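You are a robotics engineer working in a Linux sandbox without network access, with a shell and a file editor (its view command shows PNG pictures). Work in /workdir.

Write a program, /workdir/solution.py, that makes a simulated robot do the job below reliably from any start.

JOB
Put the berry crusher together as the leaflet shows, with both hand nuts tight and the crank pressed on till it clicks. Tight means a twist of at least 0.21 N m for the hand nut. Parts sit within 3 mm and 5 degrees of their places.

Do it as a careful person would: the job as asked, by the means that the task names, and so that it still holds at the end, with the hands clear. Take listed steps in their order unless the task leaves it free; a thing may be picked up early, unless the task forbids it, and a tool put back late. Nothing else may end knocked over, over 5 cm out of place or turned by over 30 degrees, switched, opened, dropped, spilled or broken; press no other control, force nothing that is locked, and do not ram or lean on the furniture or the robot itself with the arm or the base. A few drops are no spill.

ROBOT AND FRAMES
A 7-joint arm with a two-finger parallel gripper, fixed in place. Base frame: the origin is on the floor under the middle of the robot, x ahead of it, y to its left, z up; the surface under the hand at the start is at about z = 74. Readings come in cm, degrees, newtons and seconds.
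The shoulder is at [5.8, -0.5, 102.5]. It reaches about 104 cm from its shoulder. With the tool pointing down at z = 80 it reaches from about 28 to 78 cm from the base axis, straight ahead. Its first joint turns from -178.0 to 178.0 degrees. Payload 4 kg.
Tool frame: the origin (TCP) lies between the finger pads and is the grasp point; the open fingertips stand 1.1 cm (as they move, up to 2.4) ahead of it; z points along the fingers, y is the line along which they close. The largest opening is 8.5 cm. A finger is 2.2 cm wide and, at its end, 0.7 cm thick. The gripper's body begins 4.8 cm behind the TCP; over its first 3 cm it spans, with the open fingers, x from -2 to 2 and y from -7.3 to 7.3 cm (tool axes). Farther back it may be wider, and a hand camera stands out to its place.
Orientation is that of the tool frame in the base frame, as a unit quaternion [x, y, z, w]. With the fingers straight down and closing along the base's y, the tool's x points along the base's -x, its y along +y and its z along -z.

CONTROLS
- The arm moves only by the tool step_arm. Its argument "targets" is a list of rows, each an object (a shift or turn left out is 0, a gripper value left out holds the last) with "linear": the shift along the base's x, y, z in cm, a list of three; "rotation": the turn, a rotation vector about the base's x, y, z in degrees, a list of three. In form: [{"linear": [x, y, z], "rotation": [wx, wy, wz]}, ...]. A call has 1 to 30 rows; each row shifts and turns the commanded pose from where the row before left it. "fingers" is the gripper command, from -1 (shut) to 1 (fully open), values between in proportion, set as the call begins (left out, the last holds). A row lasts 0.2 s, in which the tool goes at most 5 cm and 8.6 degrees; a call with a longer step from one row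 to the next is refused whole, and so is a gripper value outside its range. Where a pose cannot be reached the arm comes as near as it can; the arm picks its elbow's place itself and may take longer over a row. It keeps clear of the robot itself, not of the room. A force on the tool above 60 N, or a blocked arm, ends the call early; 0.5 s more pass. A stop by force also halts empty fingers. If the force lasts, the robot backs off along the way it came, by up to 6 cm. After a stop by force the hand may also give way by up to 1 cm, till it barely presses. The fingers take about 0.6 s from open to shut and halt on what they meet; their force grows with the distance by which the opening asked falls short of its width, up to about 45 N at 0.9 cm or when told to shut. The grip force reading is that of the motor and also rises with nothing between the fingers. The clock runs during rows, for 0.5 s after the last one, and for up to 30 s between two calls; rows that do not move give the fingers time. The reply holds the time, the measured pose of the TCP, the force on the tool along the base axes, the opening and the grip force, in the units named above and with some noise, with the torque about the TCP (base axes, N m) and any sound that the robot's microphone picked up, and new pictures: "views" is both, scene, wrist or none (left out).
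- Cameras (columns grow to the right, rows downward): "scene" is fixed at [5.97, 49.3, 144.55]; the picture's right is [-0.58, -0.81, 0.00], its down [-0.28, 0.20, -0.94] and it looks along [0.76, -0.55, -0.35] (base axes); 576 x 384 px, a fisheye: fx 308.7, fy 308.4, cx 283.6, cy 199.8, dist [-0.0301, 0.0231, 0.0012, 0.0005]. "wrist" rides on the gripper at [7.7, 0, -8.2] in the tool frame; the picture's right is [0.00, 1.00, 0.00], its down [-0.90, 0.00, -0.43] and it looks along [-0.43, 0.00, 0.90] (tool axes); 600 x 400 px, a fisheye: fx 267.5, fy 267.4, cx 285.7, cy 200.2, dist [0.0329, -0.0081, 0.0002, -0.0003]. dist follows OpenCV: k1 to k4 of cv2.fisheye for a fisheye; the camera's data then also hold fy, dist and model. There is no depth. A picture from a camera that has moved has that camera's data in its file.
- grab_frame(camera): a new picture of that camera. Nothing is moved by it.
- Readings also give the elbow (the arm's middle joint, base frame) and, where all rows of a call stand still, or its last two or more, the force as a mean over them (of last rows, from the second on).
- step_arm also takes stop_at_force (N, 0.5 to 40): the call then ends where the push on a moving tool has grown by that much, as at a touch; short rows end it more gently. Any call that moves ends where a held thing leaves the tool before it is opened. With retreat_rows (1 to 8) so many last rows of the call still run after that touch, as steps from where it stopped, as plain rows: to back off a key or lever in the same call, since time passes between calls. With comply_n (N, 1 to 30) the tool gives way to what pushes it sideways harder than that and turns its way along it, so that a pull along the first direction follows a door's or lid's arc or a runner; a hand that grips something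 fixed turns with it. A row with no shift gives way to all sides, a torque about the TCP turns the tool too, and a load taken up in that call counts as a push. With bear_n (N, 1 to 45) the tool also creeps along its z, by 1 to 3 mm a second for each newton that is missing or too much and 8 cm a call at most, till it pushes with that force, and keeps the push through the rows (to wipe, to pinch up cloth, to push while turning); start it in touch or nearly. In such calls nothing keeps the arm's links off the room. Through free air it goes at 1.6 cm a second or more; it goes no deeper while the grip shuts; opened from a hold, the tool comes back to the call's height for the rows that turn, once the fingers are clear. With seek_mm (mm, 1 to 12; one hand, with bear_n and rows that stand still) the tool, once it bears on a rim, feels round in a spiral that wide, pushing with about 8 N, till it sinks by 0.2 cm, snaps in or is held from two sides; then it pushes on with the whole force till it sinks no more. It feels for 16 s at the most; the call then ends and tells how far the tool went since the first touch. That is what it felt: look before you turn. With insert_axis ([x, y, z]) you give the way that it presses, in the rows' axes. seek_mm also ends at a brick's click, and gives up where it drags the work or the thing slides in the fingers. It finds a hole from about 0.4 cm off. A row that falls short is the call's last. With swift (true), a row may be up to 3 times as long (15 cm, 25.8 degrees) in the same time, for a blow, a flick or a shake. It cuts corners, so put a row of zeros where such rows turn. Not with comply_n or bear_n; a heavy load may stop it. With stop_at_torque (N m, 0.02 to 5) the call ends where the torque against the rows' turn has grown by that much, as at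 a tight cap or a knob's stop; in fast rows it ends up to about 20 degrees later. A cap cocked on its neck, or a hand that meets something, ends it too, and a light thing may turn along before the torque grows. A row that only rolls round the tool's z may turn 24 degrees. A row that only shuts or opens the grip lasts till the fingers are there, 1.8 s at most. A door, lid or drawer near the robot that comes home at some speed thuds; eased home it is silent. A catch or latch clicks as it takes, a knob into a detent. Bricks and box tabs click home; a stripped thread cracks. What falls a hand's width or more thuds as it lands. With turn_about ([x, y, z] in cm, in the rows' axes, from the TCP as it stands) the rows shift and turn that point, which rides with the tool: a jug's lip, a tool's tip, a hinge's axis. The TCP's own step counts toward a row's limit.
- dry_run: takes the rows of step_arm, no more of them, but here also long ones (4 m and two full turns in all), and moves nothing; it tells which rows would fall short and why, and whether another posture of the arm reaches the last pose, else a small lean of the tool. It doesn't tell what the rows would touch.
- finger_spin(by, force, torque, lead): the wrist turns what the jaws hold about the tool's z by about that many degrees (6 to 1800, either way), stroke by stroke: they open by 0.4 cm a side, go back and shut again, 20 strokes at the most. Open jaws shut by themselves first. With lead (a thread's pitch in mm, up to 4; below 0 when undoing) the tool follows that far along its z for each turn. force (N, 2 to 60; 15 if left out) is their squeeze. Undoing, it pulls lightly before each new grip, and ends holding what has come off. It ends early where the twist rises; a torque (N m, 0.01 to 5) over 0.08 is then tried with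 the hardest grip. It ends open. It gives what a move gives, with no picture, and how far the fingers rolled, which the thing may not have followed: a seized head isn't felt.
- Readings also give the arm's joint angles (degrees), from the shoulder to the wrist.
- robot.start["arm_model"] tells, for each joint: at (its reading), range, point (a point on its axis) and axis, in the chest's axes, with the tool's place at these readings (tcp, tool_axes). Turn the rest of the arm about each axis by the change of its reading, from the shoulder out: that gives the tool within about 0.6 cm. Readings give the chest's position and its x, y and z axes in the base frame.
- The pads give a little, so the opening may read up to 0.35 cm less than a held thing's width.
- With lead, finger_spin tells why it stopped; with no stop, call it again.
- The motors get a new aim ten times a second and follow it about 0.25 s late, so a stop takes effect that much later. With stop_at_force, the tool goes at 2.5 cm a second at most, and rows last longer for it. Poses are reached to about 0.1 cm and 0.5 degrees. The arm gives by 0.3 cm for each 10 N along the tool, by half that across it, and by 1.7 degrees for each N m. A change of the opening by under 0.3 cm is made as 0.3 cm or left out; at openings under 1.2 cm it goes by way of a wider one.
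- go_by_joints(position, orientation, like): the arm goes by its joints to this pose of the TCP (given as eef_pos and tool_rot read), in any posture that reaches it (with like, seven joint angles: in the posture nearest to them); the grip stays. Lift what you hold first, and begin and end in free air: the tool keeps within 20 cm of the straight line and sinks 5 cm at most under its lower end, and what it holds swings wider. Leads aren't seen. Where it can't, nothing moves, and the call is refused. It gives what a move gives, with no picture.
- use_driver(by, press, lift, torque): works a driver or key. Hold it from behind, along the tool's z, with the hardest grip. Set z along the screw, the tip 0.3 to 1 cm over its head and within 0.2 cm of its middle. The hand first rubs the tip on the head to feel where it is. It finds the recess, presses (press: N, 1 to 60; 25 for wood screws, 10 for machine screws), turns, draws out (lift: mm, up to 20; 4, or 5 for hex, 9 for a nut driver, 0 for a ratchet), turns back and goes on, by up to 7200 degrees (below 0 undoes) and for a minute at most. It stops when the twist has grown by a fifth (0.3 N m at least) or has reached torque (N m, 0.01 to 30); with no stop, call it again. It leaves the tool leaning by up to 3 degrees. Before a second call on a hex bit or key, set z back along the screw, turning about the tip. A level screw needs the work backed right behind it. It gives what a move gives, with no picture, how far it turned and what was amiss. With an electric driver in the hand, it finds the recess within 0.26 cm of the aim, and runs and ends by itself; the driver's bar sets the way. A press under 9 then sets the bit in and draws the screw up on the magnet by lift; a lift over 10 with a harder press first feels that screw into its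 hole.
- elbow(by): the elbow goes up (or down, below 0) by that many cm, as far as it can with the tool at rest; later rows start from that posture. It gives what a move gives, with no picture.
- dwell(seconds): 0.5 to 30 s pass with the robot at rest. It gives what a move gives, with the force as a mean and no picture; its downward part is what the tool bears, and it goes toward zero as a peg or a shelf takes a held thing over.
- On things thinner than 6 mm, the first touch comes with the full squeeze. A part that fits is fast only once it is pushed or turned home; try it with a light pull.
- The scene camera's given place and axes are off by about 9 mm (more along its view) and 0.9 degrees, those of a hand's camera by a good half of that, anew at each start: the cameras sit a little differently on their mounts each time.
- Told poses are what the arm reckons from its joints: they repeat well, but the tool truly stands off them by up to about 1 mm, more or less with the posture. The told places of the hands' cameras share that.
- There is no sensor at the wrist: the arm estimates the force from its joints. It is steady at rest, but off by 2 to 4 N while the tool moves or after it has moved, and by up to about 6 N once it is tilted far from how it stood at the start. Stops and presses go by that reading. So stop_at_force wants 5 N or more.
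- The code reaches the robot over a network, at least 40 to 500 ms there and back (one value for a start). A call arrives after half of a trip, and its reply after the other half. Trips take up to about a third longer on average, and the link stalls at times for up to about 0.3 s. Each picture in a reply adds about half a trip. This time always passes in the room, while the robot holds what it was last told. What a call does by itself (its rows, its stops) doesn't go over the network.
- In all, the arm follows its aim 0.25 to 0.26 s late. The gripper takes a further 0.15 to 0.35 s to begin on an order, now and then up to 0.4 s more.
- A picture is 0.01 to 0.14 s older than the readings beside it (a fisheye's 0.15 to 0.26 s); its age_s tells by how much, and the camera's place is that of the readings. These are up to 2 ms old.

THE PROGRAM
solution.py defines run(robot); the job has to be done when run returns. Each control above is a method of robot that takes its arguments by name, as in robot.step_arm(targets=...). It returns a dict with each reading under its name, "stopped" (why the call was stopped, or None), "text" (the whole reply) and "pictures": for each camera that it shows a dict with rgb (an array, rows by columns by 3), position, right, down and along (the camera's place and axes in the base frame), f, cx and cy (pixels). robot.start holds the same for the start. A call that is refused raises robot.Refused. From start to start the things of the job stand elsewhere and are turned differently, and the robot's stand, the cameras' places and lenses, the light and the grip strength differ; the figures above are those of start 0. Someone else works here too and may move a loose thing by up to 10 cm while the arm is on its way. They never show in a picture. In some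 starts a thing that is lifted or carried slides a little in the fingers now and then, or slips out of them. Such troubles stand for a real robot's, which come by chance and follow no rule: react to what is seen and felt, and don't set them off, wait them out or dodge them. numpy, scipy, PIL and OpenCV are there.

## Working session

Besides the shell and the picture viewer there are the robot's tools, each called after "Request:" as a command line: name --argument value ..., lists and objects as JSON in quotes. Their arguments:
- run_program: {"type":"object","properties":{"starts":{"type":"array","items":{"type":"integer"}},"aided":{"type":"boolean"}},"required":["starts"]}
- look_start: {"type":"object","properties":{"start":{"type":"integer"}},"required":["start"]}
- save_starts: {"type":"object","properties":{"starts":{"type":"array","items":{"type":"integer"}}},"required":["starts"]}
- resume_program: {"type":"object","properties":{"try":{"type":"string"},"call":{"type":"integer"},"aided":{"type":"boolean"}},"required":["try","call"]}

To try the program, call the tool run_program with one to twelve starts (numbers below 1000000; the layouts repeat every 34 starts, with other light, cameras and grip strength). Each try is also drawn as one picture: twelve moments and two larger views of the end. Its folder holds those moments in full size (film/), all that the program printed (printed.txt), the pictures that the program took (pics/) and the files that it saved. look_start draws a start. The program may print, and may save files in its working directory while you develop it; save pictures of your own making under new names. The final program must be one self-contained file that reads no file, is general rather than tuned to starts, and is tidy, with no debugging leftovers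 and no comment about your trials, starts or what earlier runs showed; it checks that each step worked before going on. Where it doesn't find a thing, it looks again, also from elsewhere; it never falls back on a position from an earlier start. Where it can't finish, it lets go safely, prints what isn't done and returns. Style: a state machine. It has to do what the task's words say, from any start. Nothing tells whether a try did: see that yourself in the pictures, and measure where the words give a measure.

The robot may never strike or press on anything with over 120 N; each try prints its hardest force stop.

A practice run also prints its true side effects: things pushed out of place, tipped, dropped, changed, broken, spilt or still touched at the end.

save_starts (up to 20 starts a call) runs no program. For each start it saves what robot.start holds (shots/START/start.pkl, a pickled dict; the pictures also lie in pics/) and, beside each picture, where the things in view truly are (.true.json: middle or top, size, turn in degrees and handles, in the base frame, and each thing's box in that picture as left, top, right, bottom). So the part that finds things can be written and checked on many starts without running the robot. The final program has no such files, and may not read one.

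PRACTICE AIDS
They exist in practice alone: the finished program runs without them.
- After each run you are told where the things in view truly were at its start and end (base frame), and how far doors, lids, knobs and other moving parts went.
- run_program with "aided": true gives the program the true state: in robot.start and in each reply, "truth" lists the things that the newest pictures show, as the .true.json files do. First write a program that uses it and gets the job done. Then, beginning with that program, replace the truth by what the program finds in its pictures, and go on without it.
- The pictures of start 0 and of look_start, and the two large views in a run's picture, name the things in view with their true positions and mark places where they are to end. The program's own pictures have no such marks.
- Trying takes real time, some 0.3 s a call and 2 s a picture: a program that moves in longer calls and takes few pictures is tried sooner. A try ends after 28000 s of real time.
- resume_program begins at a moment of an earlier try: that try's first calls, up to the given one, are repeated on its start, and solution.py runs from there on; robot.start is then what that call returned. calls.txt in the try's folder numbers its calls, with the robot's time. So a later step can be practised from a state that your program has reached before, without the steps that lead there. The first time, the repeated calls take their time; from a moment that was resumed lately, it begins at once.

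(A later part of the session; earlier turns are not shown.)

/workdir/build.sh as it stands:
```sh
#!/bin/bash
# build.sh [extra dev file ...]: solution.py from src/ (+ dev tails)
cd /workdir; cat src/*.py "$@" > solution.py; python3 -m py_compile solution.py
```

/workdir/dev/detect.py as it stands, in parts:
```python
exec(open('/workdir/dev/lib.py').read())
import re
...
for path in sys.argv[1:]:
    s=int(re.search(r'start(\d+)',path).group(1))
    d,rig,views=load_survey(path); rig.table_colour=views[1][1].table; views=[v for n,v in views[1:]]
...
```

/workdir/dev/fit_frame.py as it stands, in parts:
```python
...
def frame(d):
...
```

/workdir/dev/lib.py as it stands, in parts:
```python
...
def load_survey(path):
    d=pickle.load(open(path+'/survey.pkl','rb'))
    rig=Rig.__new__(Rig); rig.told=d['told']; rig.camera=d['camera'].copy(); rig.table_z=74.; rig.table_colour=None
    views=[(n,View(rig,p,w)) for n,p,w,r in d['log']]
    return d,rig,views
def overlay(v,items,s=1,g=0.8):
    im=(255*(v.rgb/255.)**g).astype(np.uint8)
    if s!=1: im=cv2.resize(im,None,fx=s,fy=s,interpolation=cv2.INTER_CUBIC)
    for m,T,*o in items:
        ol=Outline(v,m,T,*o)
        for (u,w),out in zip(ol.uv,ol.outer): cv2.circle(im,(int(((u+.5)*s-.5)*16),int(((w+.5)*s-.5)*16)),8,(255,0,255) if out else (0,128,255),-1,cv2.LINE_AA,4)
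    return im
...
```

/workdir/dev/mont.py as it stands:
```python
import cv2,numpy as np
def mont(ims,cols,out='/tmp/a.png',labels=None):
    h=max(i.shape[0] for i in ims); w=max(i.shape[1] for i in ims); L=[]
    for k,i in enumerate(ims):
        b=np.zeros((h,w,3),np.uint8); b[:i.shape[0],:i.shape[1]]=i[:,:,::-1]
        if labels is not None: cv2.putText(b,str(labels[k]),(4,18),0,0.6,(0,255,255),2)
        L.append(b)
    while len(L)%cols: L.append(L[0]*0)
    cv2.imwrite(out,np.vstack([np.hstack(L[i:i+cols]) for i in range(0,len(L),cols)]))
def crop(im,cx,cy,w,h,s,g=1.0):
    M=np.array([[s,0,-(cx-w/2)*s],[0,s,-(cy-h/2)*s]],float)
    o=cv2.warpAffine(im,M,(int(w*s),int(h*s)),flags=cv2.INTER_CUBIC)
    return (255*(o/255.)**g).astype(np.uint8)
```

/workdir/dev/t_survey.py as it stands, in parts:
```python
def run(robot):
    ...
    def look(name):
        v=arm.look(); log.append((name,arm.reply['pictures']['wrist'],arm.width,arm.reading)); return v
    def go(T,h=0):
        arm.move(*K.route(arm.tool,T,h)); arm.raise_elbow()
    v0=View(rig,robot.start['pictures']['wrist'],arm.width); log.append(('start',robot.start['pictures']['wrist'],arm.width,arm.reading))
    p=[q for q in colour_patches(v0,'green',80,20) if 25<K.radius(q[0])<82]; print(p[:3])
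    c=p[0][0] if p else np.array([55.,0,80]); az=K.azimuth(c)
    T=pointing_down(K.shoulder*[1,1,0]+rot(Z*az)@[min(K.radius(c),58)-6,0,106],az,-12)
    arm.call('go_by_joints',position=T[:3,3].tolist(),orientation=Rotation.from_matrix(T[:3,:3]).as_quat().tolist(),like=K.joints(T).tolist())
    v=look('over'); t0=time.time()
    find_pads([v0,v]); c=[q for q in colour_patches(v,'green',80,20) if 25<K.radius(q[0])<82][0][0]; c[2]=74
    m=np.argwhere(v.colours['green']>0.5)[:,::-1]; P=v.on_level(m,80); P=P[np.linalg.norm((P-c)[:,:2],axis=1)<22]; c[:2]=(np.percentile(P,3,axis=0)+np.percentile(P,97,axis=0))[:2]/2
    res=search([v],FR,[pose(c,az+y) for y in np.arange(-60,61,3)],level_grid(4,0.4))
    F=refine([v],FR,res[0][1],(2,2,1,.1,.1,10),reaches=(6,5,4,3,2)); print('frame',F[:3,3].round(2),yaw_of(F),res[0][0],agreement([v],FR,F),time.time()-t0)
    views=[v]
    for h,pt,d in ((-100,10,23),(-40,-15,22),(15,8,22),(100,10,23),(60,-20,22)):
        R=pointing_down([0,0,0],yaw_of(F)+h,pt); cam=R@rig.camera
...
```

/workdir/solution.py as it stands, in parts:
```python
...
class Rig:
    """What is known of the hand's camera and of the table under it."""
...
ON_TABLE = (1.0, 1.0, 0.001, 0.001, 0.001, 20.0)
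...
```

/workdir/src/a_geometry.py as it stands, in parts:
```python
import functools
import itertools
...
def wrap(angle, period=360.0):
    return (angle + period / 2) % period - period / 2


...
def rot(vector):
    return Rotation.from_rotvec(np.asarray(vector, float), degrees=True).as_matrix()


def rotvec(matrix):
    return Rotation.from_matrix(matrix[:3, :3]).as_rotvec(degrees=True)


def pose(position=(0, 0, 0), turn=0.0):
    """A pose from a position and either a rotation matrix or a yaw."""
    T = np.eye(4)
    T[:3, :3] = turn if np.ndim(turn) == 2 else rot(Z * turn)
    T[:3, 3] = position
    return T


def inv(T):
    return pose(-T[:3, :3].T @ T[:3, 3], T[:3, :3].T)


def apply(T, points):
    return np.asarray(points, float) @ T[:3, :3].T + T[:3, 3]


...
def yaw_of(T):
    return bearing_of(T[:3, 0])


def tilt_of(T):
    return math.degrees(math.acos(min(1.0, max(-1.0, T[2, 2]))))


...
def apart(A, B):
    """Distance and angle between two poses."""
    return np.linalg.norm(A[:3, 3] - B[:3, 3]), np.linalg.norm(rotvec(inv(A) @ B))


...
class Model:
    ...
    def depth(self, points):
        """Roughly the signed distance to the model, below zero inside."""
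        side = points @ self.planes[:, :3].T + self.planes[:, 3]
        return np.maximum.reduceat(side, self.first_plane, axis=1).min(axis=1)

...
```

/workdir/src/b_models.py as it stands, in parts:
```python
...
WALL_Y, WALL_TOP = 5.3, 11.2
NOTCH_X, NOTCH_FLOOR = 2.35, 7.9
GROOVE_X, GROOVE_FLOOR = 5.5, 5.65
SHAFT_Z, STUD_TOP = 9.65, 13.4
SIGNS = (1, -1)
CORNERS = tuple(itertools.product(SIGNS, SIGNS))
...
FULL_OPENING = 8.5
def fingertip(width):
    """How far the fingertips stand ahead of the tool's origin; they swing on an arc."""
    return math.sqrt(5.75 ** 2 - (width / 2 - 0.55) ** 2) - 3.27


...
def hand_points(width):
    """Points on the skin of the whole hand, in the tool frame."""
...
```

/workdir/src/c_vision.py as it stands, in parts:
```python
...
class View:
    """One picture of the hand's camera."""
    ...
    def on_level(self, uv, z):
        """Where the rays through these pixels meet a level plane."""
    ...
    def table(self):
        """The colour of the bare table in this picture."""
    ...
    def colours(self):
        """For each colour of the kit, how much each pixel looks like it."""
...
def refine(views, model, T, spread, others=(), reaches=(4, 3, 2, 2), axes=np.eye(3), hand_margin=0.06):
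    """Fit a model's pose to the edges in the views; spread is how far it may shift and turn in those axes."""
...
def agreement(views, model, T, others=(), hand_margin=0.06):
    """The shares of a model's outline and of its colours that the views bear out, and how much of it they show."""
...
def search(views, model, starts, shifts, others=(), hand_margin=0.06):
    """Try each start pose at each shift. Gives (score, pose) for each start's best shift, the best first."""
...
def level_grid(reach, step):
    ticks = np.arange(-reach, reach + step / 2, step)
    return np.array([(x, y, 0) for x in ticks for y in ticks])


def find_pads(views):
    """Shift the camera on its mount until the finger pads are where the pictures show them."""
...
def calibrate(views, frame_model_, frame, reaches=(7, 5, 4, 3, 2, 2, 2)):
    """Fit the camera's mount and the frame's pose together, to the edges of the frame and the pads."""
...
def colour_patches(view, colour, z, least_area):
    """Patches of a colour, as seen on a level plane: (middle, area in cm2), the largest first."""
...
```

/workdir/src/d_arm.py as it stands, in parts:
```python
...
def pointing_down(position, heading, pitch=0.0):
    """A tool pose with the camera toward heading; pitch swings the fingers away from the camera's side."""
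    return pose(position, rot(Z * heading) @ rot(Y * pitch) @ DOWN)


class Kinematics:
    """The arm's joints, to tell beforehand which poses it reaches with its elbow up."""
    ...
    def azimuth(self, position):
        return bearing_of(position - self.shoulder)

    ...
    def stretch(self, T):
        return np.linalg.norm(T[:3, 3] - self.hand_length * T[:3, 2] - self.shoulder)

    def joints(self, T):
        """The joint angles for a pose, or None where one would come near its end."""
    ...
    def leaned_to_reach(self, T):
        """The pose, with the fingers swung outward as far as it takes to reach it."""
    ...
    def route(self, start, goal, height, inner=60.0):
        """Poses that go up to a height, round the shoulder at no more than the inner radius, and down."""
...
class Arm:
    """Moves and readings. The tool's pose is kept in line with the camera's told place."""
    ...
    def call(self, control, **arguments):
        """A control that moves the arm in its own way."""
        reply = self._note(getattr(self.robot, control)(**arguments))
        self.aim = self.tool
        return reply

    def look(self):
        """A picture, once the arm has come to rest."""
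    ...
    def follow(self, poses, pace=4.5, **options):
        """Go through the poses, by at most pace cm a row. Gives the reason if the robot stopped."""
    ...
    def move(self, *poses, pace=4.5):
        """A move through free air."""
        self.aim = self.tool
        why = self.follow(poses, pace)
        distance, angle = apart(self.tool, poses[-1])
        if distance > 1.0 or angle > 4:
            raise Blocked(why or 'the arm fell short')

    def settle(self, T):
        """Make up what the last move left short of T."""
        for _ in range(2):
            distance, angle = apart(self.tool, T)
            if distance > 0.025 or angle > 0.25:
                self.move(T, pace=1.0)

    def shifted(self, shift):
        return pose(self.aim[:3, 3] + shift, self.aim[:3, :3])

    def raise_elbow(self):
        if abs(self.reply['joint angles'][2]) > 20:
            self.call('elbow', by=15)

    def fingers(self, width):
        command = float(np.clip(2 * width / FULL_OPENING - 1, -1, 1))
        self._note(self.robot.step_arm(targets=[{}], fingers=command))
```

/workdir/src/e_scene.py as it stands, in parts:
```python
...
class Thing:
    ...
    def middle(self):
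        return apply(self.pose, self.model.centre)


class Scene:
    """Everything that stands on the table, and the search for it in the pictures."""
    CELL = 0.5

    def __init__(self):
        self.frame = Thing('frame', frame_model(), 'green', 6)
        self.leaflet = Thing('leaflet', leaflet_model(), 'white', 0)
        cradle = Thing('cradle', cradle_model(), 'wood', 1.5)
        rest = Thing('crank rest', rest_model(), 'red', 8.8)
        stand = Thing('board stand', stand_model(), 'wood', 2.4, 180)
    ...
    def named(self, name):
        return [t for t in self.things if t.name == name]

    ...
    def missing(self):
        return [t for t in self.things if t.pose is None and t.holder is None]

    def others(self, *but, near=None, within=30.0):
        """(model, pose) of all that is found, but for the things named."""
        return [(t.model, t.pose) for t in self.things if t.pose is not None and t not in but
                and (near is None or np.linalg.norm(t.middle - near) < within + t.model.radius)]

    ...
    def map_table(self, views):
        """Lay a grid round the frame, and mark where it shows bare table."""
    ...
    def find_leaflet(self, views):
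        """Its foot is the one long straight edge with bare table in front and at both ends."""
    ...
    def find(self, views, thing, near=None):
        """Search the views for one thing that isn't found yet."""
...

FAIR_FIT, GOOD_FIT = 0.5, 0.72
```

```bash
cd /workdir && cat > src/f_plan.py <<'E'
# ------------------------------------------------------------ grasp planning

# heading: of the tool's x in the part's axes; point: the middle of the pinch; depth: of the fingertips beyond it;
# round_: the pinch may be rolled about the part's own axis; final: the part can be fitted with this grip.
Grip = collections.namedtuple('Grip', 'heading point depth width opening round_ final', defaults=(False, True))

GRIPS = {
    'bearing': (Grip(90, (0, 0, 2.3), 1.1, 2.0, 3.8), Grip(0, (0, 0, 2.0), 1.0, 3.1, 4.8, final=False)),
    'board': (Grip(90, (0, 0, 4.5), 1.0, 0.45, 2.2),),
    'idle roller': (Grip(90, (0, 0, 0), 0.5, 4.38, 5.8, True),),
    'drive roller': (Grip(90, (0, 0, 0), 0.5, 4.38, 5.8, True),),
    'keeper': (Grip(90, (0, 0, 1.45), 0.42, 1.8, 3.4),),
    'nut': (Grip(90, (0.09, 0, 2.0), 0.8, 2.57, 4.2),),
    'hopper': (Grip(0, (0, 0, 5.9), 1.2, 7.6, FULL_OPENING),),
    'crank': (Grip(90, (0, -0.1, 0), 0.42, 2.6, 4.2, True),)}

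# place: the part's pose in the frame's axes; way: the direction in which it goes in;
# entry: how far before its place it can first touch; short: how far before its place the fingers must let go.
Step = collections.namedtuple('Step', 'name place entry short way', defaults=(0.0, -Z))

STEPS = (
    *(Step('bearing', pose((sx * NOTCH_X, sy * WALL_Y, NOTCH_FLOOR), 90), 3.3) for sx, sy in CORNERS),
    *(Step('board', pose((sx * GROOVE_X, 0, GROOVE_FLOOR)), 5.55) for sx in SIGNS),
    Step('idle roller', pose((NOTCH_X, 0, SHAFT_Z)), 3.8, 2.1),
    Step('drive roller', pose((-NOTCH_X, 0, SHAFT_Z)), 3.8, 2.1),
    *(Step('keeper', pose((0, sy * WALL_Y, 10.3), 90), 2.2) for sy in SIGNS),
    *(Step('nut', pose((0, sy * WALL_Y, 12.2)), 1.2) for sy in SIGNS),
    Step('hopper', pose((0, 0, WALL_TOP)), 3.1),
    Step('crank', pose((-NOTCH_X, -9.75, SHAFT_Z)), 1.8, way=Y))

# pick: the tool's pose on the table; in_hand: the part's pose in the tool frame; goal: where the part is to go.
Plan = collections.namedtuple('Plan', 'thing grip pick in_hand goal final')


def backed(T, way, distance):
    return pose(T[:3, 3] - way * distance, T[:3, :3])


def lean_of(tool):
    return 180 - tilt_of(tool)


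def pinch(grip, flip, pitch, roll):
    """The tool's pose in a part's axes."""
    heading = grip.heading + flip
    R = rot(rot(Z * heading) @ X * roll) @ pointing_down((0, 0, 0), heading, pitch)[:3, :3]
    return pose(grip.point - R[:, 2] * (fingertip(grip.width) - grip.depth), R)


class Planner:
    """Chooses grasps that the arm reaches and that keep the hand clear of everything else."""
    RELEASE = 0.8

    def __init__(self, kinematics, scene):
        self.kinematics, self.scene = kinematics, scene

    def clearance(self, tool, width, *but):
        """The gap between the hand and the nearest thing or the table."""
        points = apply(tool, hand_points(round(width, 1)))
        gap = points[:, 2].min() - self.scene.frame.pose[2, 3]
        for model, T in self.scene.others(*but):
            local = apply(inv(T), points)
            local = local[np.linalg.norm(local - model.centre, axis=1) < model.radius + 1.5]
            if len(local):
                gap = min(gap, model.depth(local).min())
        return gap

    def reaches(self, *poses):
        return all(self.kinematics.stretch(T) <= Kinematics.STRETCH for T in poses) \
            and self.kinematics.joints(poses[0]) is not None

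    def can_pick(self, thing, grip, tool):
        """Gives the gap that is left round the hand, below zero where it can't be done."""
        if not self.reaches(tool, backed(tool, -Z, 4), backed(tool, tool[:3, 2], 6)):
            return -1.0
        return min(self.clearance(backed(tool, tool[:3, 2], d), grip.opening, thing) for d in (0, 2.5, 6))

    def can_fit(self, thing, step, grip, in_hand, goal):
        way = self.scene.frame.pose[:3, :3] @ step.way
        tool = backed(goal @ inv(in_hand), way, step.short)
        if lean_of(tool) > (1 if thing.name == 'nut' else 33):
            return False
        hover = backed(tool, way, step.entry - step.short + 0.6)
        return self.reaches(tool, hover) and all(
            self.clearance(T, min(FULL_OPENING, grip.width + self.RELEASE), thing) > -0.02 for T in (tool, hover))

    def goals(self, thing, step):
        """The part's place, in each of the ways round that fit."""
        turns = range(0, 360, 18) if thing.name == 'nut' else range(0, 360, thing.period)
        return [self.scene.frame.pose @ step.place @ pose(turn=turn) for turn in turns]

    def grasps(self, thing):
        """All pinches that come from above, as (cost, grip, tool's pose, part's pose in the hand)."""
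        found = []
        for grip in GRIPS[thing.name]:
            rolls = (0, 10, -10, 20, -20, 30, -30) if grip.round_ else (0, 7, -7, 14, -14, 21, -21)
            for spin, flip, pitch, roll in itertools.product(range(0, 360, 72 if thing.name == 'nut' else 360),
                                                             (0, 180), range(-180, 180, 6), rolls):
                tool = thing.pose @ pose(turn=spin) @ pinch(grip, flip, pitch, roll)
                if lean_of(tool) < 48:
                    kept = roll if thing.name == 'crank' else 0
                    cost = lean_of(tool) + (0 if grip.round_ else 2.5 * abs(roll))
                    found.append((cost, grip, tool, inv(pinch(grip, flip, pitch, kept))))
        return found

    def twist(self, tool):
        """How far the last joint stands from its middle."""
        return abs(wrap(yaw_of(tool) - self.kinematics.azimuth(tool[:3, 3])))

    def plan(self, thing, step):
        """The best grasp with which the part can be fitted, or else set down where it can be grasped anew."""
        options = []
        for cost, grip, tool, in_hand in self.grasps(thing):
            cost += 0.03 * self.twist(tool)
            options.append((cost + 60, grip, tool, in_hand, None))
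            for goal in self.goals(thing, step) if grip.final else ():
                end = goal @ inv(in_hand)
                if lean_of(end) < (1 if thing.name == 'nut' else 33):
                    options.append((cost + self.awkwardness(step, end), grip, tool, in_hand, goal))
        gaps, best = {}, (np.inf, None)
        for cost, grip, tool, in_hand, goal in sorted(options, key=lambda o: o[0]):
            if cost >= best[0]:
                break
            if id(tool) not in gaps:
                gaps[id(tool)] = self.can_pick(thing, grip, tool)
            cost += 40 * max(0.0, 0.7 - gaps[id(tool)])
            if gaps[id(tool)] < 0.1 or cost >= best[0]:
                continue
            if goal is None:
                spot = self.spot_for(thing, grip, in_hand)
                if spot is not None:
                    best = (cost, Plan(thing, grip, tool, in_hand, spot, False))
            elif self.can_fit(thing, step, grip, in_hand, goal):
                best = (cost, Plan(thing, grip, tool, in_hand, goal, True))
        return best

    def awkwardness(self, step, tool):
        if step.name == 'crank':
            wanted = self.scene.frame.pose @ pointing_down((0, 0, 0), -90, 12)
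            return 1.5 * apart(wanted, pose(turn=tool[:3, :3]))[1]
        return lean_of(tool) + 0.1 * self.twist(tool)

    def spot_for(self, thing, grip, in_hand):
        """A pose on bare table, upright and in easy reach, at which the part can be set down from this grasp."""
        scene = self.scene
        if thing.name not in ('bearing', 'keeper', 'nut', 'hopper'):
            return None
        room = cv2.distanceTransform((scene.bare > 0.5).astype(np.uint8), cv2.DIST_L2, 5) * scene.CELL
        for other in scene.things:
            if other.pose is not None and other is not thing and other is not scene.leaflet:
                room = np.minimum(room, np.linalg.norm((scene.cells - other.middle)[..., :2], axis=2)
                                  - other.model.radius)
        radius = np.linalg.norm((scene.cells - self.kinematics.shoulder)[..., :2], axis=2)
        cost = np.linalg.norm(scene.cells - thing.middle, axis=2) - 4 * np.minimum(room, thing.model.radius + 5)
        cost[(room < thing.model.radius + 1) | (radius < 40) | (radius > 66)] = np.inf
        for _ in range(6):
            spot = scene.cells[np.unravel_index(cost.argmin(), cost.shape)]
            if not np.isfinite(cost.min()):
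                break
            goals = [pose(spot, self.kinematics.azimuth(spot) + yaw) for yaw in range(0, 360, 30)]
            for goal in sorted(goals, key=lambda g: self.twist(g @ inv(in_hand))):
                tool = goal @ inv(in_hand)
                if lean_of(tool) < 48 and self.can_pick(thing, grip, tool) > 0.1:
                    return goal
            cost[np.linalg.norm(scene.cells - spot, axis=2) < 4] = np.inf
        return None


E
sed -i 's/^import functools$/import collections\nimport functools/' src/a_geometry.py
cd dev; cat > plan_test.py <<'E'
exec(open('/workdir/dev/lib.py').read())
import re,os
def scene_of(path):
    d,rig,views=load_survey(path); rig.table_colour=views[1][1].table; views=[v for n,v in views[1:]]
    sc=Scene(); sc.frame.pose=d['F']; sc.map_table(views)
    if os.path.exists(path+'/poses.pkl'):
        for t,T in zip(sc.things,pickle.load(open(path+'/poses.pkl','rb'))): t.pose=T
    else:
        sc.find_leaflet(views)
        for t in sc.missing(): sc.find(views,t)
        pickle.dump([t.pose for t in sc.things],open(path+'/poses.pkl','wb'))
    return sc
for path in sys.argv[1:]:
    s=int(re.search(r'start(\d+)',path).group(1)); sc=scene_of(path)
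    K=Kinematics(pickle.load(open(f'/workdir/shots/{s%34}/start.pkl','rb'))); P=Planner(K,sc); print('start',s)
    for step in STEPS:
        ts=[t for t in sc.named(step.name) if not t.fitted and t.pose is not None]
        if not ts: continue
        t=ts[0]
        for k in range(3):
            t0=time.time(); c,p=P.plan(t,step)
            if p is None: print('  ',step.name,'NONE',time.time()-t0); break
            e=p.goal@inv(p.in_hand)
            print('  %-12s r %.0f cost %.0f final %d pick lean %.0f gap %.2f | place head %.0f lean %.0f  t %.1f'%(t.name,K.radius(t.middle),c,p.final,lean_of(p.pick),P.can_pick(t,p.grip,p.pick),yaw_of(inv(sc.frame.pose)@e),lean_of(e),time.time()-t0))
            t.pose=p.goal; t.holder=None
            if p.final: break
        t.fitted=True; t.pose=sc.frame.pose@step.place
E
python3 plan_test.py ../runs/009_start{2,11}
```

```text
start 2
  bearing      r 57 cost 1 final 1 pick lean 0 gap 0.86 | place head -0 lean 0  t 0.3
  bearing      r 68 cost 81 final 1 pick lean 25 gap 0.42 | place head -0 lean 24  t 0.6
  bearing      r 56 cost 1 final 1 pick lean 0 gap 1.34 | place head -0 lean 0  t 0.1
  bearing      r 57 cost 2 final 1 pick lean 0 gap 1.34 | place head -0 lean 0  t 0.1
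  board        r 60 cost 9 final 1 pick lean 0 gap 1.33 | place head -90 lean 0  t 0.1
  board        r 58 cost 9 final 1 pick lean 0 gap 1.92 | place head -90 lean 0  t 0.1
  idle roller  r 55 cost 10 final 1 pick lean 0 gap 1.26 | place head -90 lean 0  t 0.2
  drive roller r 62 cost 10 final 1 pick lean 0 gap 2.36 | place head -90 lean 0  t 0.1
  keeper       r 48 cost 1 final 1 pick lean 0 gap 1.16 | place head -0 lean 0  t 0.2
  keeper       r 68 cost 2 final 1 pick lean 0 gap 1.12 | place head -0 lean 0  t 0.1
  nut          r 70 cost 1 final 1 pick lean 0 gap 1.34 | place head -0 lean 0  t 1.0
  nut          r 73 cost 26 final 1 pick lean 7 gap 1.02 | place head -18 lean 0  t 1.0
  hopper       r 44 cost 3 final 1 pick lean 0 gap 5.06 | place head -0 lean 0  t 0.2
  crank        r 64 cost 35 final 1 pick lean 12 gap 0.16 | place head -90 lean 12  t 0.2
start 11
  bearing      r 47 cost 3 final 1 pick lean 0 gap 1.33 | place head -0 lean 0  t 0.2
  bearing      r 53 cost 21 final 1 pick lean 6 gap 0.53 | place head -0 lean 6  t 0.2
  bearing      r 53 cost 3 final 1 pick lean 0 gap 0.89 | place head -0 lean 0  t 0.2
  bearing      r 66 cost 13 final 1 pick lean 6 gap 0.80 | place head -0 lean 6  t 0.2
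  board        r 72 cost 23 final 1 pick lean 6 gap 1.33 | place head 90 lean 6  t 0.1
  board        r 68 cost 11 final 1 pick lean 0 gap 1.92 | place head 90 lean 0  t 0.1
  idle roller  r 58 cost 11 final 1 pick lean 0 gap 1.26 | place head 90 lean 0  t 0.1
  drive roller r 65 cost 11 final 1 pick lean 0 gap 1.13 | place head -90 lean 0  t 0.1
  keeper       r 72 cost 14 final 1 pick lean 6 gap 1.12 | place head -0 lean 6  t 0.1
  keeper       r 72 cost 14 final 1 pick lean 6 gap 1.04 | place head -0 lean 6  t 0.1
  nut          r 84 cost 84 final 0 pick lean 24 gap 1.24 | place head 13 lean 24  t 0.9
  nut          r 61 cost 1 final 1 pick lean 0 gap 1.10 | place head -0 lean 0  t 0.8
  nut          r 74 cost 26 final 1 pick lean 7 gap 0.97 | place head -0 lean 0  t 0.8
  hopper       r 58 cost 2 final 1 pick lean 0 gap 5.07 | place head 0 lean 0  t 0.1
  crank        r 63 cost 35 final 1 pick lean 12 gap 0.16 | place head -90 lean 12  t 0.1
```

```bash
cd /workdir && cat > src/g_task.py <<'E'
# --------------------------------------------------------- the state machine

class GiveUp(Exception):
    """The job can't be finished."""


class Assembly:
    """Each state is a method that gives the next state."""
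    TRAVEL = 22.0
    CALIBRATION_VIEWS = ((-100, 10), (-40, -15), (15, 8), (100, 10), (60, -20))
    SURVEY_VIEWS = ((6, -14), (4, -38), (-16, -40), (-18, 0), (-16, 30), (4, 34), (6, 12))

    def __init__(self, robot):
        self.arm, self.scene = Arm(robot), Scene()
        self.kinematics, self.rig = self.arm.kinematics, self.arm.rig
        self.planner = Planner(self.kinematics, self.scene)
        self.views = [View(self.rig, robot.start['pictures']['wrist'], self.arm.width)]
        self.to_do = list(STEPS)
        self.plan = self.in_hand = self.frame_here = None
        self.tries = collections.Counter()

    def run(self):
        state = self.find_frame
        while state:
            state = state()

    # ---- helpers

    @property
    def step(self):
        return self.to_do[0]

    @property
    def thing(self):
        return self.plan.thing

    @property
    def table_z(self):
        return self.rig.table_z

    def count(self, what, limit):
        """Count an attempt at something within the present step."""
        self.tries[len(self.to_do), what] += 1
        if self.tries[len(self.to_do), what] > limit:
            raise GiveUp(f'{what} failed {limit} times')
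        return self.tries[len(self.to_do), what]

    def travel(self, T, height=None):
        fitted_top = max([apply(t.pose, t.model.vertices)[:, 2].max() for t in self.scene.things if t.fitted] + [0])
        height = max(self.table_z + self.TRAVEL, fitted_top + 8.5) if height is None else height
        self.arm.raise_elbow()
        self.arm.move(*self.kinematics.route(self.arm.tool, T, height))

    def aimed_at(self, point, heading, pitch, distance):
        """The tool's pose at which the camera looks at a point from that far."""
        turned = pointing_down((0, 0, 0), heading, pitch)
        camera = turned @ self.rig.camera
        return self.kinematics.leaned_to_reach(pose(point - camera[:3, 2] * distance - camera[:3, 3], turned[:3, :3]))

    def look_over(self, point, heading, height=31.0):
        """A picture from high above a point, or from as near to that as the arm comes."""
        radius = np.clip(self.kinematics.radius(point), 34, 62)
        position = self.kinematics.shoulder + rot(Z * self.kinematics.azimuth(point)) @ X * radius
        self.travel(self.kinematics.leaned_to_reach(pointing_down([*position[:2], self.table_z + height], heading, -14)))
        return self.arm.look()

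    def green_spot(self, view):
        patches = [p for p, _ in colour_patches(view, 'green', self.table_z + 6, 20)
                   if 25 < self.kinematics.radius(p) < 85]
        if not patches:
            return None
        points = view.on_level(np.argwhere(view.colours['green'] > 0.5)[:, ::-1], self.table_z + 6)
        points = points[np.linalg.norm(points - patches[0], axis=1) < 22]
        return np.r_[np.percentile(points, [3, 97], axis=0).mean(axis=0)[:2], self.table_z]

    # ---- getting to know the table

    def find_frame(self):
        attempt = self.count('finding the frame', 7)
        spot = self.green_spot(self.views[-1])
        if spot is None:
            spot = self.kinematics.shoulder + rot(Z * 40 * (attempt // 2) * (-1) ** attempt) @ X * 52
        azimuth = self.kinematics.azimuth(spot)
        position = self.kinematics.shoulder + rot(Z * azimuth) @ X * np.clip(self.kinematics.radius(spot) - 6, 38, 52)
        T = pointing_down([*position[:2], self.table_z + 32], azimuth, -12)
        self.arm.call('go_by_joints', position=T[:3, 3].tolist(), like=self.kinematics.joints(T).tolist(),
                      orientation=Rotation.from_matrix(T[:3, :3]).as_quat().tolist())
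        view = self.arm.look()
        self.views.append(view)
        spot = self.green_spot(view)
        if spot is None:
            return self.find_frame
        self.rig.table_colour = view.table
        find_pads(self.views)
        frame = self.scene.frame
        starts = [pose(spot, azimuth + yaw) for yaw in range(-60, 61, 3)]
        T = search([view], frame.model, starts, level_grid(4, 0.4))[0][1]
        T = refine([view], frame.model, T, (2, 2, 1, 0.1, 0.1, 10), reaches=(6, 5, 4, 3, 2))
        if agreement([view], frame.model, T)[0] < 0.65:
            return self.find_frame
        frame.pose, self.views = T, [view]
        return self.calibrate_camera

    def calibrate_camera(self):
        frame = self.scene.frame
        for heading, pitch in self.CALIBRATION_VIEWS:
            self.travel(self.aimed_at(apply(frame.pose, (0, 0, 11.5)), yaw_of(frame.pose) + heading, pitch, 22.5), 0)
            self.views.append(self.arm.look())
        frame.pose = calibrate(self.views, frame.model, frame.pose)
        self.rig.table_z = frame.pose[2, 3]
        return self.survey if agreement(self.views, frame.model, frame.pose)[0] > 0.65 else self.find_frame

    def survey(self):
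        frame = self.scene.frame.pose
        for x, y in self.SURVEY_VIEWS:
            self.views.append(self.look_over(apply(frame, (x, y, 0)), yaw_of(frame)))
        self.scene.map_table(self.views)
        self.scene.find_leaflet(self.views)
        for thing in self.scene.missing():
            if thing is not self.scene.leaflet:
                self.scene.find(self.views, thing)
        return self.choose

    # ---- taking a part

    def choose(self):
        if not self.to_do:
            return self.finish
        loose = [t for t in self.scene.named(self.step.name) if not t.fitted and t.pose is not None]
        self.plan = min((self.planner.plan(t, self.step) for t in loose), key=lambda p: p[0], default=(0, None))[1]
        if self.plan is None:
            raise GiveUp('no grasp')
        return self.inspect

    def inspect(self):
        """Look at the part from above and from near, since it may have been moved."""
        self.count('inspecting', 12)
        for height in (self.TRAVEL, 0):
            near = backed(self.plan.pick, self.plan.pick[:3, 2], 6)
            if height:
                self.arm.fingers(self.plan.grip.opening, wait=False)
                self.travel(self.kinematics.leaned_to_reach(pose([*near[:2, 3], self.table_z + height], near[:3, :3])))
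            else:
                self.arm.move(near)
            view, before = self.arm.look(), self.thing.pose
            if not self.scene.confirm([view], self.thing):
                raise GiveUp('moved')
            self.plan = self.plan._replace(pick=self.thing.pose @ inv(before) @ self.plan.pick)
        return self.grasp

    def grasp(self):
        arm, plan = self.arm, self.plan
        if arm.follow([backed(plan.pick, plan.pick[:3, 2], 3), plan.pick], pace=0.6, stop_at_force=10):
            raise GiveUp('blocked grasp')
        arm.settle(plan.pick)
        arm.fingers(0)
        if abs(arm.width + 0.15 - plan.grip.width) > 0.35:
            raise GiveUp('bad width')
        self.in_hand, self.thing.holder = plan.in_hand, None
        self.measure_hold(arm.look())
        arm.move(arm.shifted(3.5 * Z), pace=0.8)
        return self.carry

    def measure_hold(self, view):
        """Fit the part between the fingers. Gives False if it isn't there."""
        model, tool = self.thing.model, view.tool
        T = refine([view], model, tool @ self.in_hand, (0.15, 0.03, 0.1, 0.5, 2, 0.5), axes=tool[:3, :3])
        self.in_hand = inv(tool) @ T
        return True

    # ---- fitting it

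    @property
    def way(self):
        return self.scene.frame.pose[:3, :3] @ self.step.way if self.plan.final else -Z

    def tool_at(self, distance):
        """The tool's pose at which the part is that far before its place."""
        goal = self.frame_here @ inv(self.scene.frame.pose) @ self.plan.goal
        return backed(goal @ inv(self.in_hand), self.way, distance)

    def left_to_go(self):
        return (self.tool_at(0) - self.arm.tool)[:3, 3] @ self.way

    def carry(self):
        self.frame_here = self.scene.frame.pose
        self.travel(self.tool_at(self.step.entry + 1.5 if self.plan.final else 2.5))
        return self.align

    def align(self):
        frame = self.scene.frame
        for _ in range(3):
            view = self.arm.look()
            self.measure_hold(view)
            if not self.plan.final:
                return self.set_down
            others = [(t.model, t.pose) for t in self.scene.things if t.fitted]
            self.frame_here = refine([view], frame.model, frame.pose, (0.1, 0.1, 0.03, 0.001, 0.001, 0.2),
                                     others + [(self.thing.model, view.tool @ self.in_hand)])
            T = self.tool_at(self.step.entry + 0.5)
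            distance, angle = apart(T, self.arm.tool)
            self.arm.move(T, pace=0.8)
            self.arm.settle(T)
            if distance < 0.1 and angle < 1:
                break
        return {'nut': self.screw, 'crank': self.press}.get(self.step.name, self.insert)

    def insert(self):
        arm, short = self.arm, self.step.short
        arm.follow([self.tool_at(short - (0 if short else 0.25))], pace=0.25, stop_at_force=8)
        if self.left_to_go() > short + 0.25:
            raise GiveUp('jam')
        return self.release

    def set_down(self):
        self.arm.follow([self.tool_at(-0.3)], pace=0.2, stop_at_force=6)
        return self.release

    def screw(self):
        raise GiveUp('screw')

    def press(self):
        raise GiveUp('press')

    def release(self):
        arm = self.arm
        self.thing.pose = self.plan.goal
        arm.aim = arm.tool
        arm.fingers(min(FULL_OPENING, self.plan.grip.width + Planner.RELEASE))
        arm.move(backed(arm.tool, arm.tool[:3, 2], 5), pace=1.0)
        return self.verify

    def verify(self):
        view = self.arm.look()
        if not self.plan.final:
            return self.choose
        thing = self.thing
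        others = self.scene.others(thing, near=thing.middle, within=5)
        T = refine([view], thing.model, thing.pose, (0.3, 0.3, 0.3, 3, 3, 3), others)
        self.seen = (T, agreement([view], thing.model, T, others))
        thing.fitted = True
        self.to_do.pop(0)
        return self.choose

    def finish(self):
        return None


def run(robot):
    Assembly(robot).run()
E
python3 - <<'E'
s=open('/workdir/src/e_scene.py').read()
s=s.replace('''

FAIR_FIT, GOOD_FIT''','''
    def confirm(self, views, thing):
        """Fit a thing anew near its known pose. Gives False if the views don't show it there."""
        others = self.others(thing, near=thing.middle, within=10)
        T = search(views, thing.model, [thing.pose], level_grid(0.4, 0.1), others)[0][1]
        T = refine(views, thing.model, T, ON_TABLE, others)
        edges, colour, share = agreement(views, thing.model, T, others)
        thing.quality = (edges, colour, share)
        if 0.65 * edges + 0.35 * colour < FAIR_FIT:
            return False
        thing.pose = T
        return True


FAIR_FIT, GOOD_FIT''')
open('/workdir/src/e_scene.py','w').write(s)
s=open('/workdir/src/d_arm.py').read()
s=s.replace("def fingers(self, width):","def fingers(self, width, wait=True):")
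open('/workdir/src/d_arm.py','w').write(s)
E
cat > dev/t_log.py <<'E'


# ===== development logging (not part of the final program)
import pickle,time,traceback
np.set_printoptions(suppress=True,precision=2,linewidth=200)
STOP_AFTER=None; LOG=[]; VERBOSE=True; LINES=[]
def say(*a): LINES.append(' '.join(str(x) for x in a))
def d6(A,B):
    "B relative to A, in A's axes"
    D=inv(A)@B; return '%s %s'%(D[:3,3].round(2),rotvec(D).round(1))
class Spy:
    def __init__(s,robot): s._r=robot; s.start=robot.start; s.Refused=robot.Refused; s.n=0; s.job=None
    def __getattr__(s,name):
        def f(**k):
            r=getattr(s._r,name)(**k); s.n+=1; j=s.job
            extra={a:b for a,b in k.items() if a not in('targets','position','orientation','like')}
            if r.get('stopped') or name not in ('step_arm','elbow','go_by_joints') or any(a in k for a in('stop_at_force','bear_n','comply_n','fingers','stop_at_torque')) or any(w in r['text'] for w in('heard','sound','thud','click','reach')):
                say('    #%d'%s.n,name,extra,len(k.get('targets',[])),'z %.2f'%r['eef_pos'][2],'F',r.get('mean force',r['wrist_force']),'Tz',r['wrist_torque'][2],'w',r['width'],'g',r['grip_force'],'|',r.get('stopped') or '',' / '.join(l for l in r['text'].splitlines() if not l.startswith(('t:','eef_pos','tool_rot','wrist_','width','grip_force','joint angles','elbow:','chest','mean force')))[:300])
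            if 'wrist' in (r.get('pictures') or {}) and j is not None:
                LOG.append(dict(n=s.n,state=j.state_name,pic=r['pictures']['wrist'],width=r['width'],truth=r.get('truth'),step=len(j.to_do),in_hand=j.in_hand,thing=None if j.plan is None else j.scene.things.index(j.plan.thing),poses=[t.pose for t in j.scene.things],fitted=[t.fitted for t in j.scene.things]))
            return r
        return f
def _wrap(name):
    f=getattr(Assembly,name)
    def g(self,*a,**k):
        self.state_name=name; t0=time.process_time(); n0=self.arm.robot.n
        if name=='choose' and STOP_AFTER is not None and len(STEPS)-len(self.to_do)>=STOP_AFTER: return None
        say('>',name,'#%d t=%.0f'%(n0,self.arm.reply['t']),self.to_do[0].name if self.to_do else '')
        out=f(self,*a,**k); F=self.scene.frame.pose
        if name=='calibrate_camera': say('  frame',F[:3,3],round(yaw_of(F),2),'mount',d6(self.rig.told,self.rig.camera))
        if name=='survey': say('  ',[(t.name,round(getattr(t,'quality',0),2)) for t in self.scene.things[2:] if t.holder is None])
        if name=='choose' and self.plan and self.to_do: p=self.plan; say('  at',p.thing.middle,'final',p.final,'lean %.0f/%.0f'%(lean_of(p.pick),lean_of(p.goal@inv(p.in_hand))))
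        if name=='inspect': say('  q',np.array(self.thing.quality),self.thing.middle,round(yaw_of(self.thing.pose),1))
        if name=='align' and self.plan.final: say('  frame_here',d6(F,self.frame_here),'off',d6(self.tool_at(self.step.entry+.5),self.arm.tool))
        if name in('insert','set_down','screw','press'): say('  left %.2f'%self.left_to_go(),'off',d6(self.tool_at(0),self.arm.tool))
        if name=='verify' and self.plan.final: say('  seen',d6(self.plan.goal,self.seen[0]),np.array(self.seen[1]))
        return out
    g.__name__=name; setattr(Assembly,name,g)
for _n,_f in list(vars(Assembly).items()):
    if callable(_f) and _f.__code__.co_argcount==1 and _n!='run': _wrap(_n)
_mh=Assembly.measure_hold
def _measure(self,view):
    ok=_mh(self,view); G=self.plan.in_hand; H=self.in_hand
    say('  hold',ok,(H-G)[:3,3],rotvec(H[:3,:3]@G[:3,:3].T).round(1),np.array(agreement([view],self.thing.model,view.tool@H))); return ok
Assembly.measure_hold=_measure
def run(robot):
    spy=Spy(robot); job=Assembly(spy); spy.job=job; job.state_name='start'
    try: job.run()
    except Exception as e:
        say(traceback.format_exc()[-900:]); print('FAILED',repr(e))
        try: job.arm.look()
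        except Exception: pass
    print('left',len(job.to_do),'cpu %.0f'%time.process_time())
    open('log.txt','w').write('\n'.join(LINES)+'\n')
    pickle.dump(dict(log=LOG,camera=job.rig.camera,told=job.rig.told,F=job.scene.frame.pose,colour=job.rig.table_colour),open('log.pkl','wb'))
E
./build.sh dev/t_log.py
```

```text
(no output)
```

Request:
run_program --starts '[2]'

```text
start 2: the program ran to its end; ended at 128 s after 56 calls; force stops 0; side effects: none; picture: runs/010_start2/film.png
truly, at the start (base frame, cm): brass bearing middle [58.7, 20.7, 75.7], turned 97.0 degrees; brass bearing middle [60.7, 11.6, 75.7], turned -104.0 degrees; brass bearing middle [72.4, -14.4, 75.7], turned 155.0 degrees; brass bearing middle [47.0, -15.4, 75.7], turned 10.0 degrees; splash board middle [55.1, 34.8, 77.6], turned 7.0 degrees; splash board middle [55.6, 30.5, 77.6], turned 7.0 degrees; long drive roller middle [59.5, -31.5, 77.2], turned 4.0 degrees; black idle roller middle [51.9, -31.0, 77.2], turned 4.0 degrees; keeper bar middle [43.8, -29.0, 74.9], turned -150.0 degrees; keeper bar middle [70.5, 23.2, 74.9], turned 139.0 degrees; red hopper middle [47.8, 15.0, 77.6], turned 2.0 degrees; hand nut middle [71.6, -33.0, 75.3], turned 113.0 degrees; hand nut middle [76.2, 0.7, 75.3], turned 108.0 degrees; red crank middle [50.3, -46.2, 79.6], turned -86.0 degrees; roller cradle middle [55.7, -30.8, 75.8], turned -86.0 degrees; crank rest middle [50.2, -44.6, 77.9], turned -86.0 degrees
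truly, at the end (base frame, cm): brass bearing middle [61.4, -2.7, 83.5], turned 90.0 degrees; brass bearing middle [60.7, 11.6, 75.7], turned -104.0 degrees; brass bearing middle [72.4, -14.4, 75.7], turned 155.0 degrees; brass bearing middle [47.0, -15.4, 75.7], turned 10.0 degrees; splash board middle [55.1, 34.8, 77.6], turned 7.0 degrees; splash board middle [55.6, 30.5, 77.6], turned 7.0 degrees; long drive roller middle [59.5, -31.5, 77.2], turned 4.0 degrees; black idle roller middle [51.9, -31.0, 77.2], turned 4.0 degrees; keeper bar middle [43.8, -29.0, 74.9], turned -150.0 degrees; keeper bar middle [70.5, 23.2, 74.9], turned 139.0 degrees; red hopper middle [47.8, 15.0, 77.6], turned 2.0 degrees; hand nut middle [71.6, -33.0, 75.3], turned 113.0 degrees; hand nut middle [76.2, 0.7, 75.3], turned 108.0 degrees; red crank middle [50.3, -46.2, 79.6], turned -86.0 degrees; board stand middle [55.3, 32.6, 75.2], turned -83.0 degrees
FAILED GiveUp('moved')
left 13 cpu 54
```

```bash
cd /workdir && cat runs/010_start2/log.txt | cut -c1-260; cat > dev/show.py <<'E'
"""show.py RUN n1 n2 ... [-z]: pictures of calls with overlays"""
exec(open('/workdir/dev/lib.py').read())
def load_log(run):
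    d=pickle.load(open(glob.glob(f'/workdir/runs/{run}*/log.pkl')[0],'rb'))
    rig=Rig.__new__(Rig); rig.told=d['told']; rig.camera=d['camera'].copy(); rig.table_z=d['F'][2,3]; rig.table_colour=d['colour']
    for e in d['log']: e['view']=View(rig,e['pic'],e['width'])
    return d,{e['n']:e for e in d['log']}
def scene_at(e):
    sc=Scene()
    for t,T,f in zip(sc.things,e['poses'],e['fitted']): t.pose=T; t.fitted=f
    return sc
if __name__=='__main__' and len(sys.argv)>1:
    d,L=load_log(sys.argv[1]); ns=[a for a in sys.argv[2:] if not a.startswith('-') or a[1:].isdigit()]; ims=[]; lab=[]
    for a in ns:
        n=list(L)[int(a)] if a.startswith('-') else min(L,key=lambda k:abs(k-int(a)))
        e=L[n]; v=e['view']; sc=scene_at(e); items=[]
        if '-o' in sys.argv and e['thing'] is not None:
            t=sc.things[e['thing']]; T=v.tool@e['in_hand'] if e['in_hand'] is not None and e['state'] in('grasp','align','carry','insert','press','screw') else t.pose
            if T is not None: items=[(t.model,T)]
        if '-z' in sys.argv: ims.append(overlay(v,items,2)[200:750,250:950])
        else: ims.append(overlay(v,items))
        lab.append('%d %s'%(n,e['state']))
    mont(ims,min(len(ims),2 if '-z' in sys.argv and len(ims)<5 else 3),labels=lab)
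E
python3 dev/show.py 010 -7 -6 -5 -4 -3 -2 -o
```

```text
> find_frame #0 t=0 bearing
> calibrate_camera #2 t=10 bearing
    #11 elbow {'by': 15} 0 z 98.43 F [1.3, -0.6, 1.2] Tz -0.01 w 8.51 g 0.1 |  out of reach, approached as far as the arm can: row 1
  frame [58.89 -8.04 74.03] -0.25 mount [0.15 0.02 1.67] [ 0.5 -0.1 -0.4]
> survey #13 t=34 bearing
    #24 elbow {'by': 15} 0 z 105.03 F [1.8, -1.2, -0.1] Tz 0.14 w 8.51 g 0.0 |  out of reach, approached as far as the arm can: row 1
   [('hopper', np.float64(0.85)), ('cradle', np.float64(0.74)), ('crank rest', np.float64(0.77)), ('board stand', np.float64(0.89)), ('bearing', np.float64(0.76)), ('bearing', np.float64(0.78)), ('bearing', np.float64(0.73)), ('bearing', np.float64(0.78)), ('n
> choose #28 t=58 bearing
  at [58.7  20.7  75.73] final True lean 0/0
> inspect #28 t=58 bearing
    #29 step_arm {'fingers': -0.10588235294117654} 1 z 105.06 F [1.02, 1.06, -0.23] Tz 0.1 w 3.85 g 0.1 |  joints allow a turn about the tool's z of: [180.0, -210.0]
  q [0.83 0.8  0.87] [58.53 20.62 75.73] 96.6
> grasp #33 t=94 bearing
    #34 step_arm {'stop_at_force': 10} 11 z 77.63 F [0.8, 1.5, 2.1] Tz 0.26 w 3.85 g 0.1 |  joints allow a turn about the tool's z of: [200.0, -230.0]
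    #37 step_arm {'fingers': -1.0} 1 z 77.70 F [0.88, 0.88, 0.6] Tz 0.1 w 2.0 g 31.3 |  joints allow a turn about the tool's z of: [200.0, -230.0]
  hold True [ 0.06  0.   -0.1 ] [-0.   0.5  0.1] [0.75 0.86 0.83]
> carry #39 t=103 bearing
> align #40 t=106 bearing
  hold True [ 0.04  0.   -0.09] [-0.1  0.4  0.1] [0.76 0.82 0.83]
  hold True [ 0.04 -0.   -0.08] [-0.1  0.4  0.2] [0.79 0.83 0.83]
  frame_here [-0.06  0.02  0.05] [ 0.   0.  -0.1] off [ 0.05 -0.03  0.04] [-0.  0. -0.]
> insert #48 t=113 bearing
    #49 step_arm {'stop_at_force': 8} 17 z 85.51 F [-0.6, 2.3, 5.1] Tz 0.27 w 2.0 g 31.3 |  joints allow a turn about the tool's z of: [210.0, -210.0]
> left_to_go #49 t=117 bearing
> left_to_go #49 t=117 bearing
  left 0.01 off [-0.   -0.02 -0.01] [-0.   0.1 -0. ]
> release #49 t=117 bearing
    #50 step_arm {'fingers': -0.3411764705882353} 1 z 85.52 F [1.17, 2.55, 1.13] Tz 0.25 w 2.85 g 0.0 |  joints allow a turn about the tool's z of: [210.0, -210.0]
> verify #51 t=120 bearing
  seen [ 0.02  0.15 -0.05] [ 0.4  0.2 -0.2] [0.89 0.73 0.87]
> choose #52 t=121 bearing
  at [58.7  20.64 75.73] final True lean 0/0
> inspect #52 t=121 bearing
    #53 step_arm {'fingers': -0.10588235294117654} 1 z 90.23 F [0.86, -0.08, -0.72] Tz 0.02 w 3.85 g 0.0 |  joints allow a turn about the tool's z of: [210.0, -210.0]
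Traceback (most recent call last):
  File "solution.py", line 1482, in run
    try: job.run()
         ~~~~~~~^^
  File "solution.py", line 1209, in run
    state = state()
  File "solution.py", line 1463, in g
    out=f(self,*a,**k); F=self.scene.frame.pose
  File "solution.py", line 1331, in inspect
    raise GiveUp('moved')
<run_path>.GiveUp: moved
```

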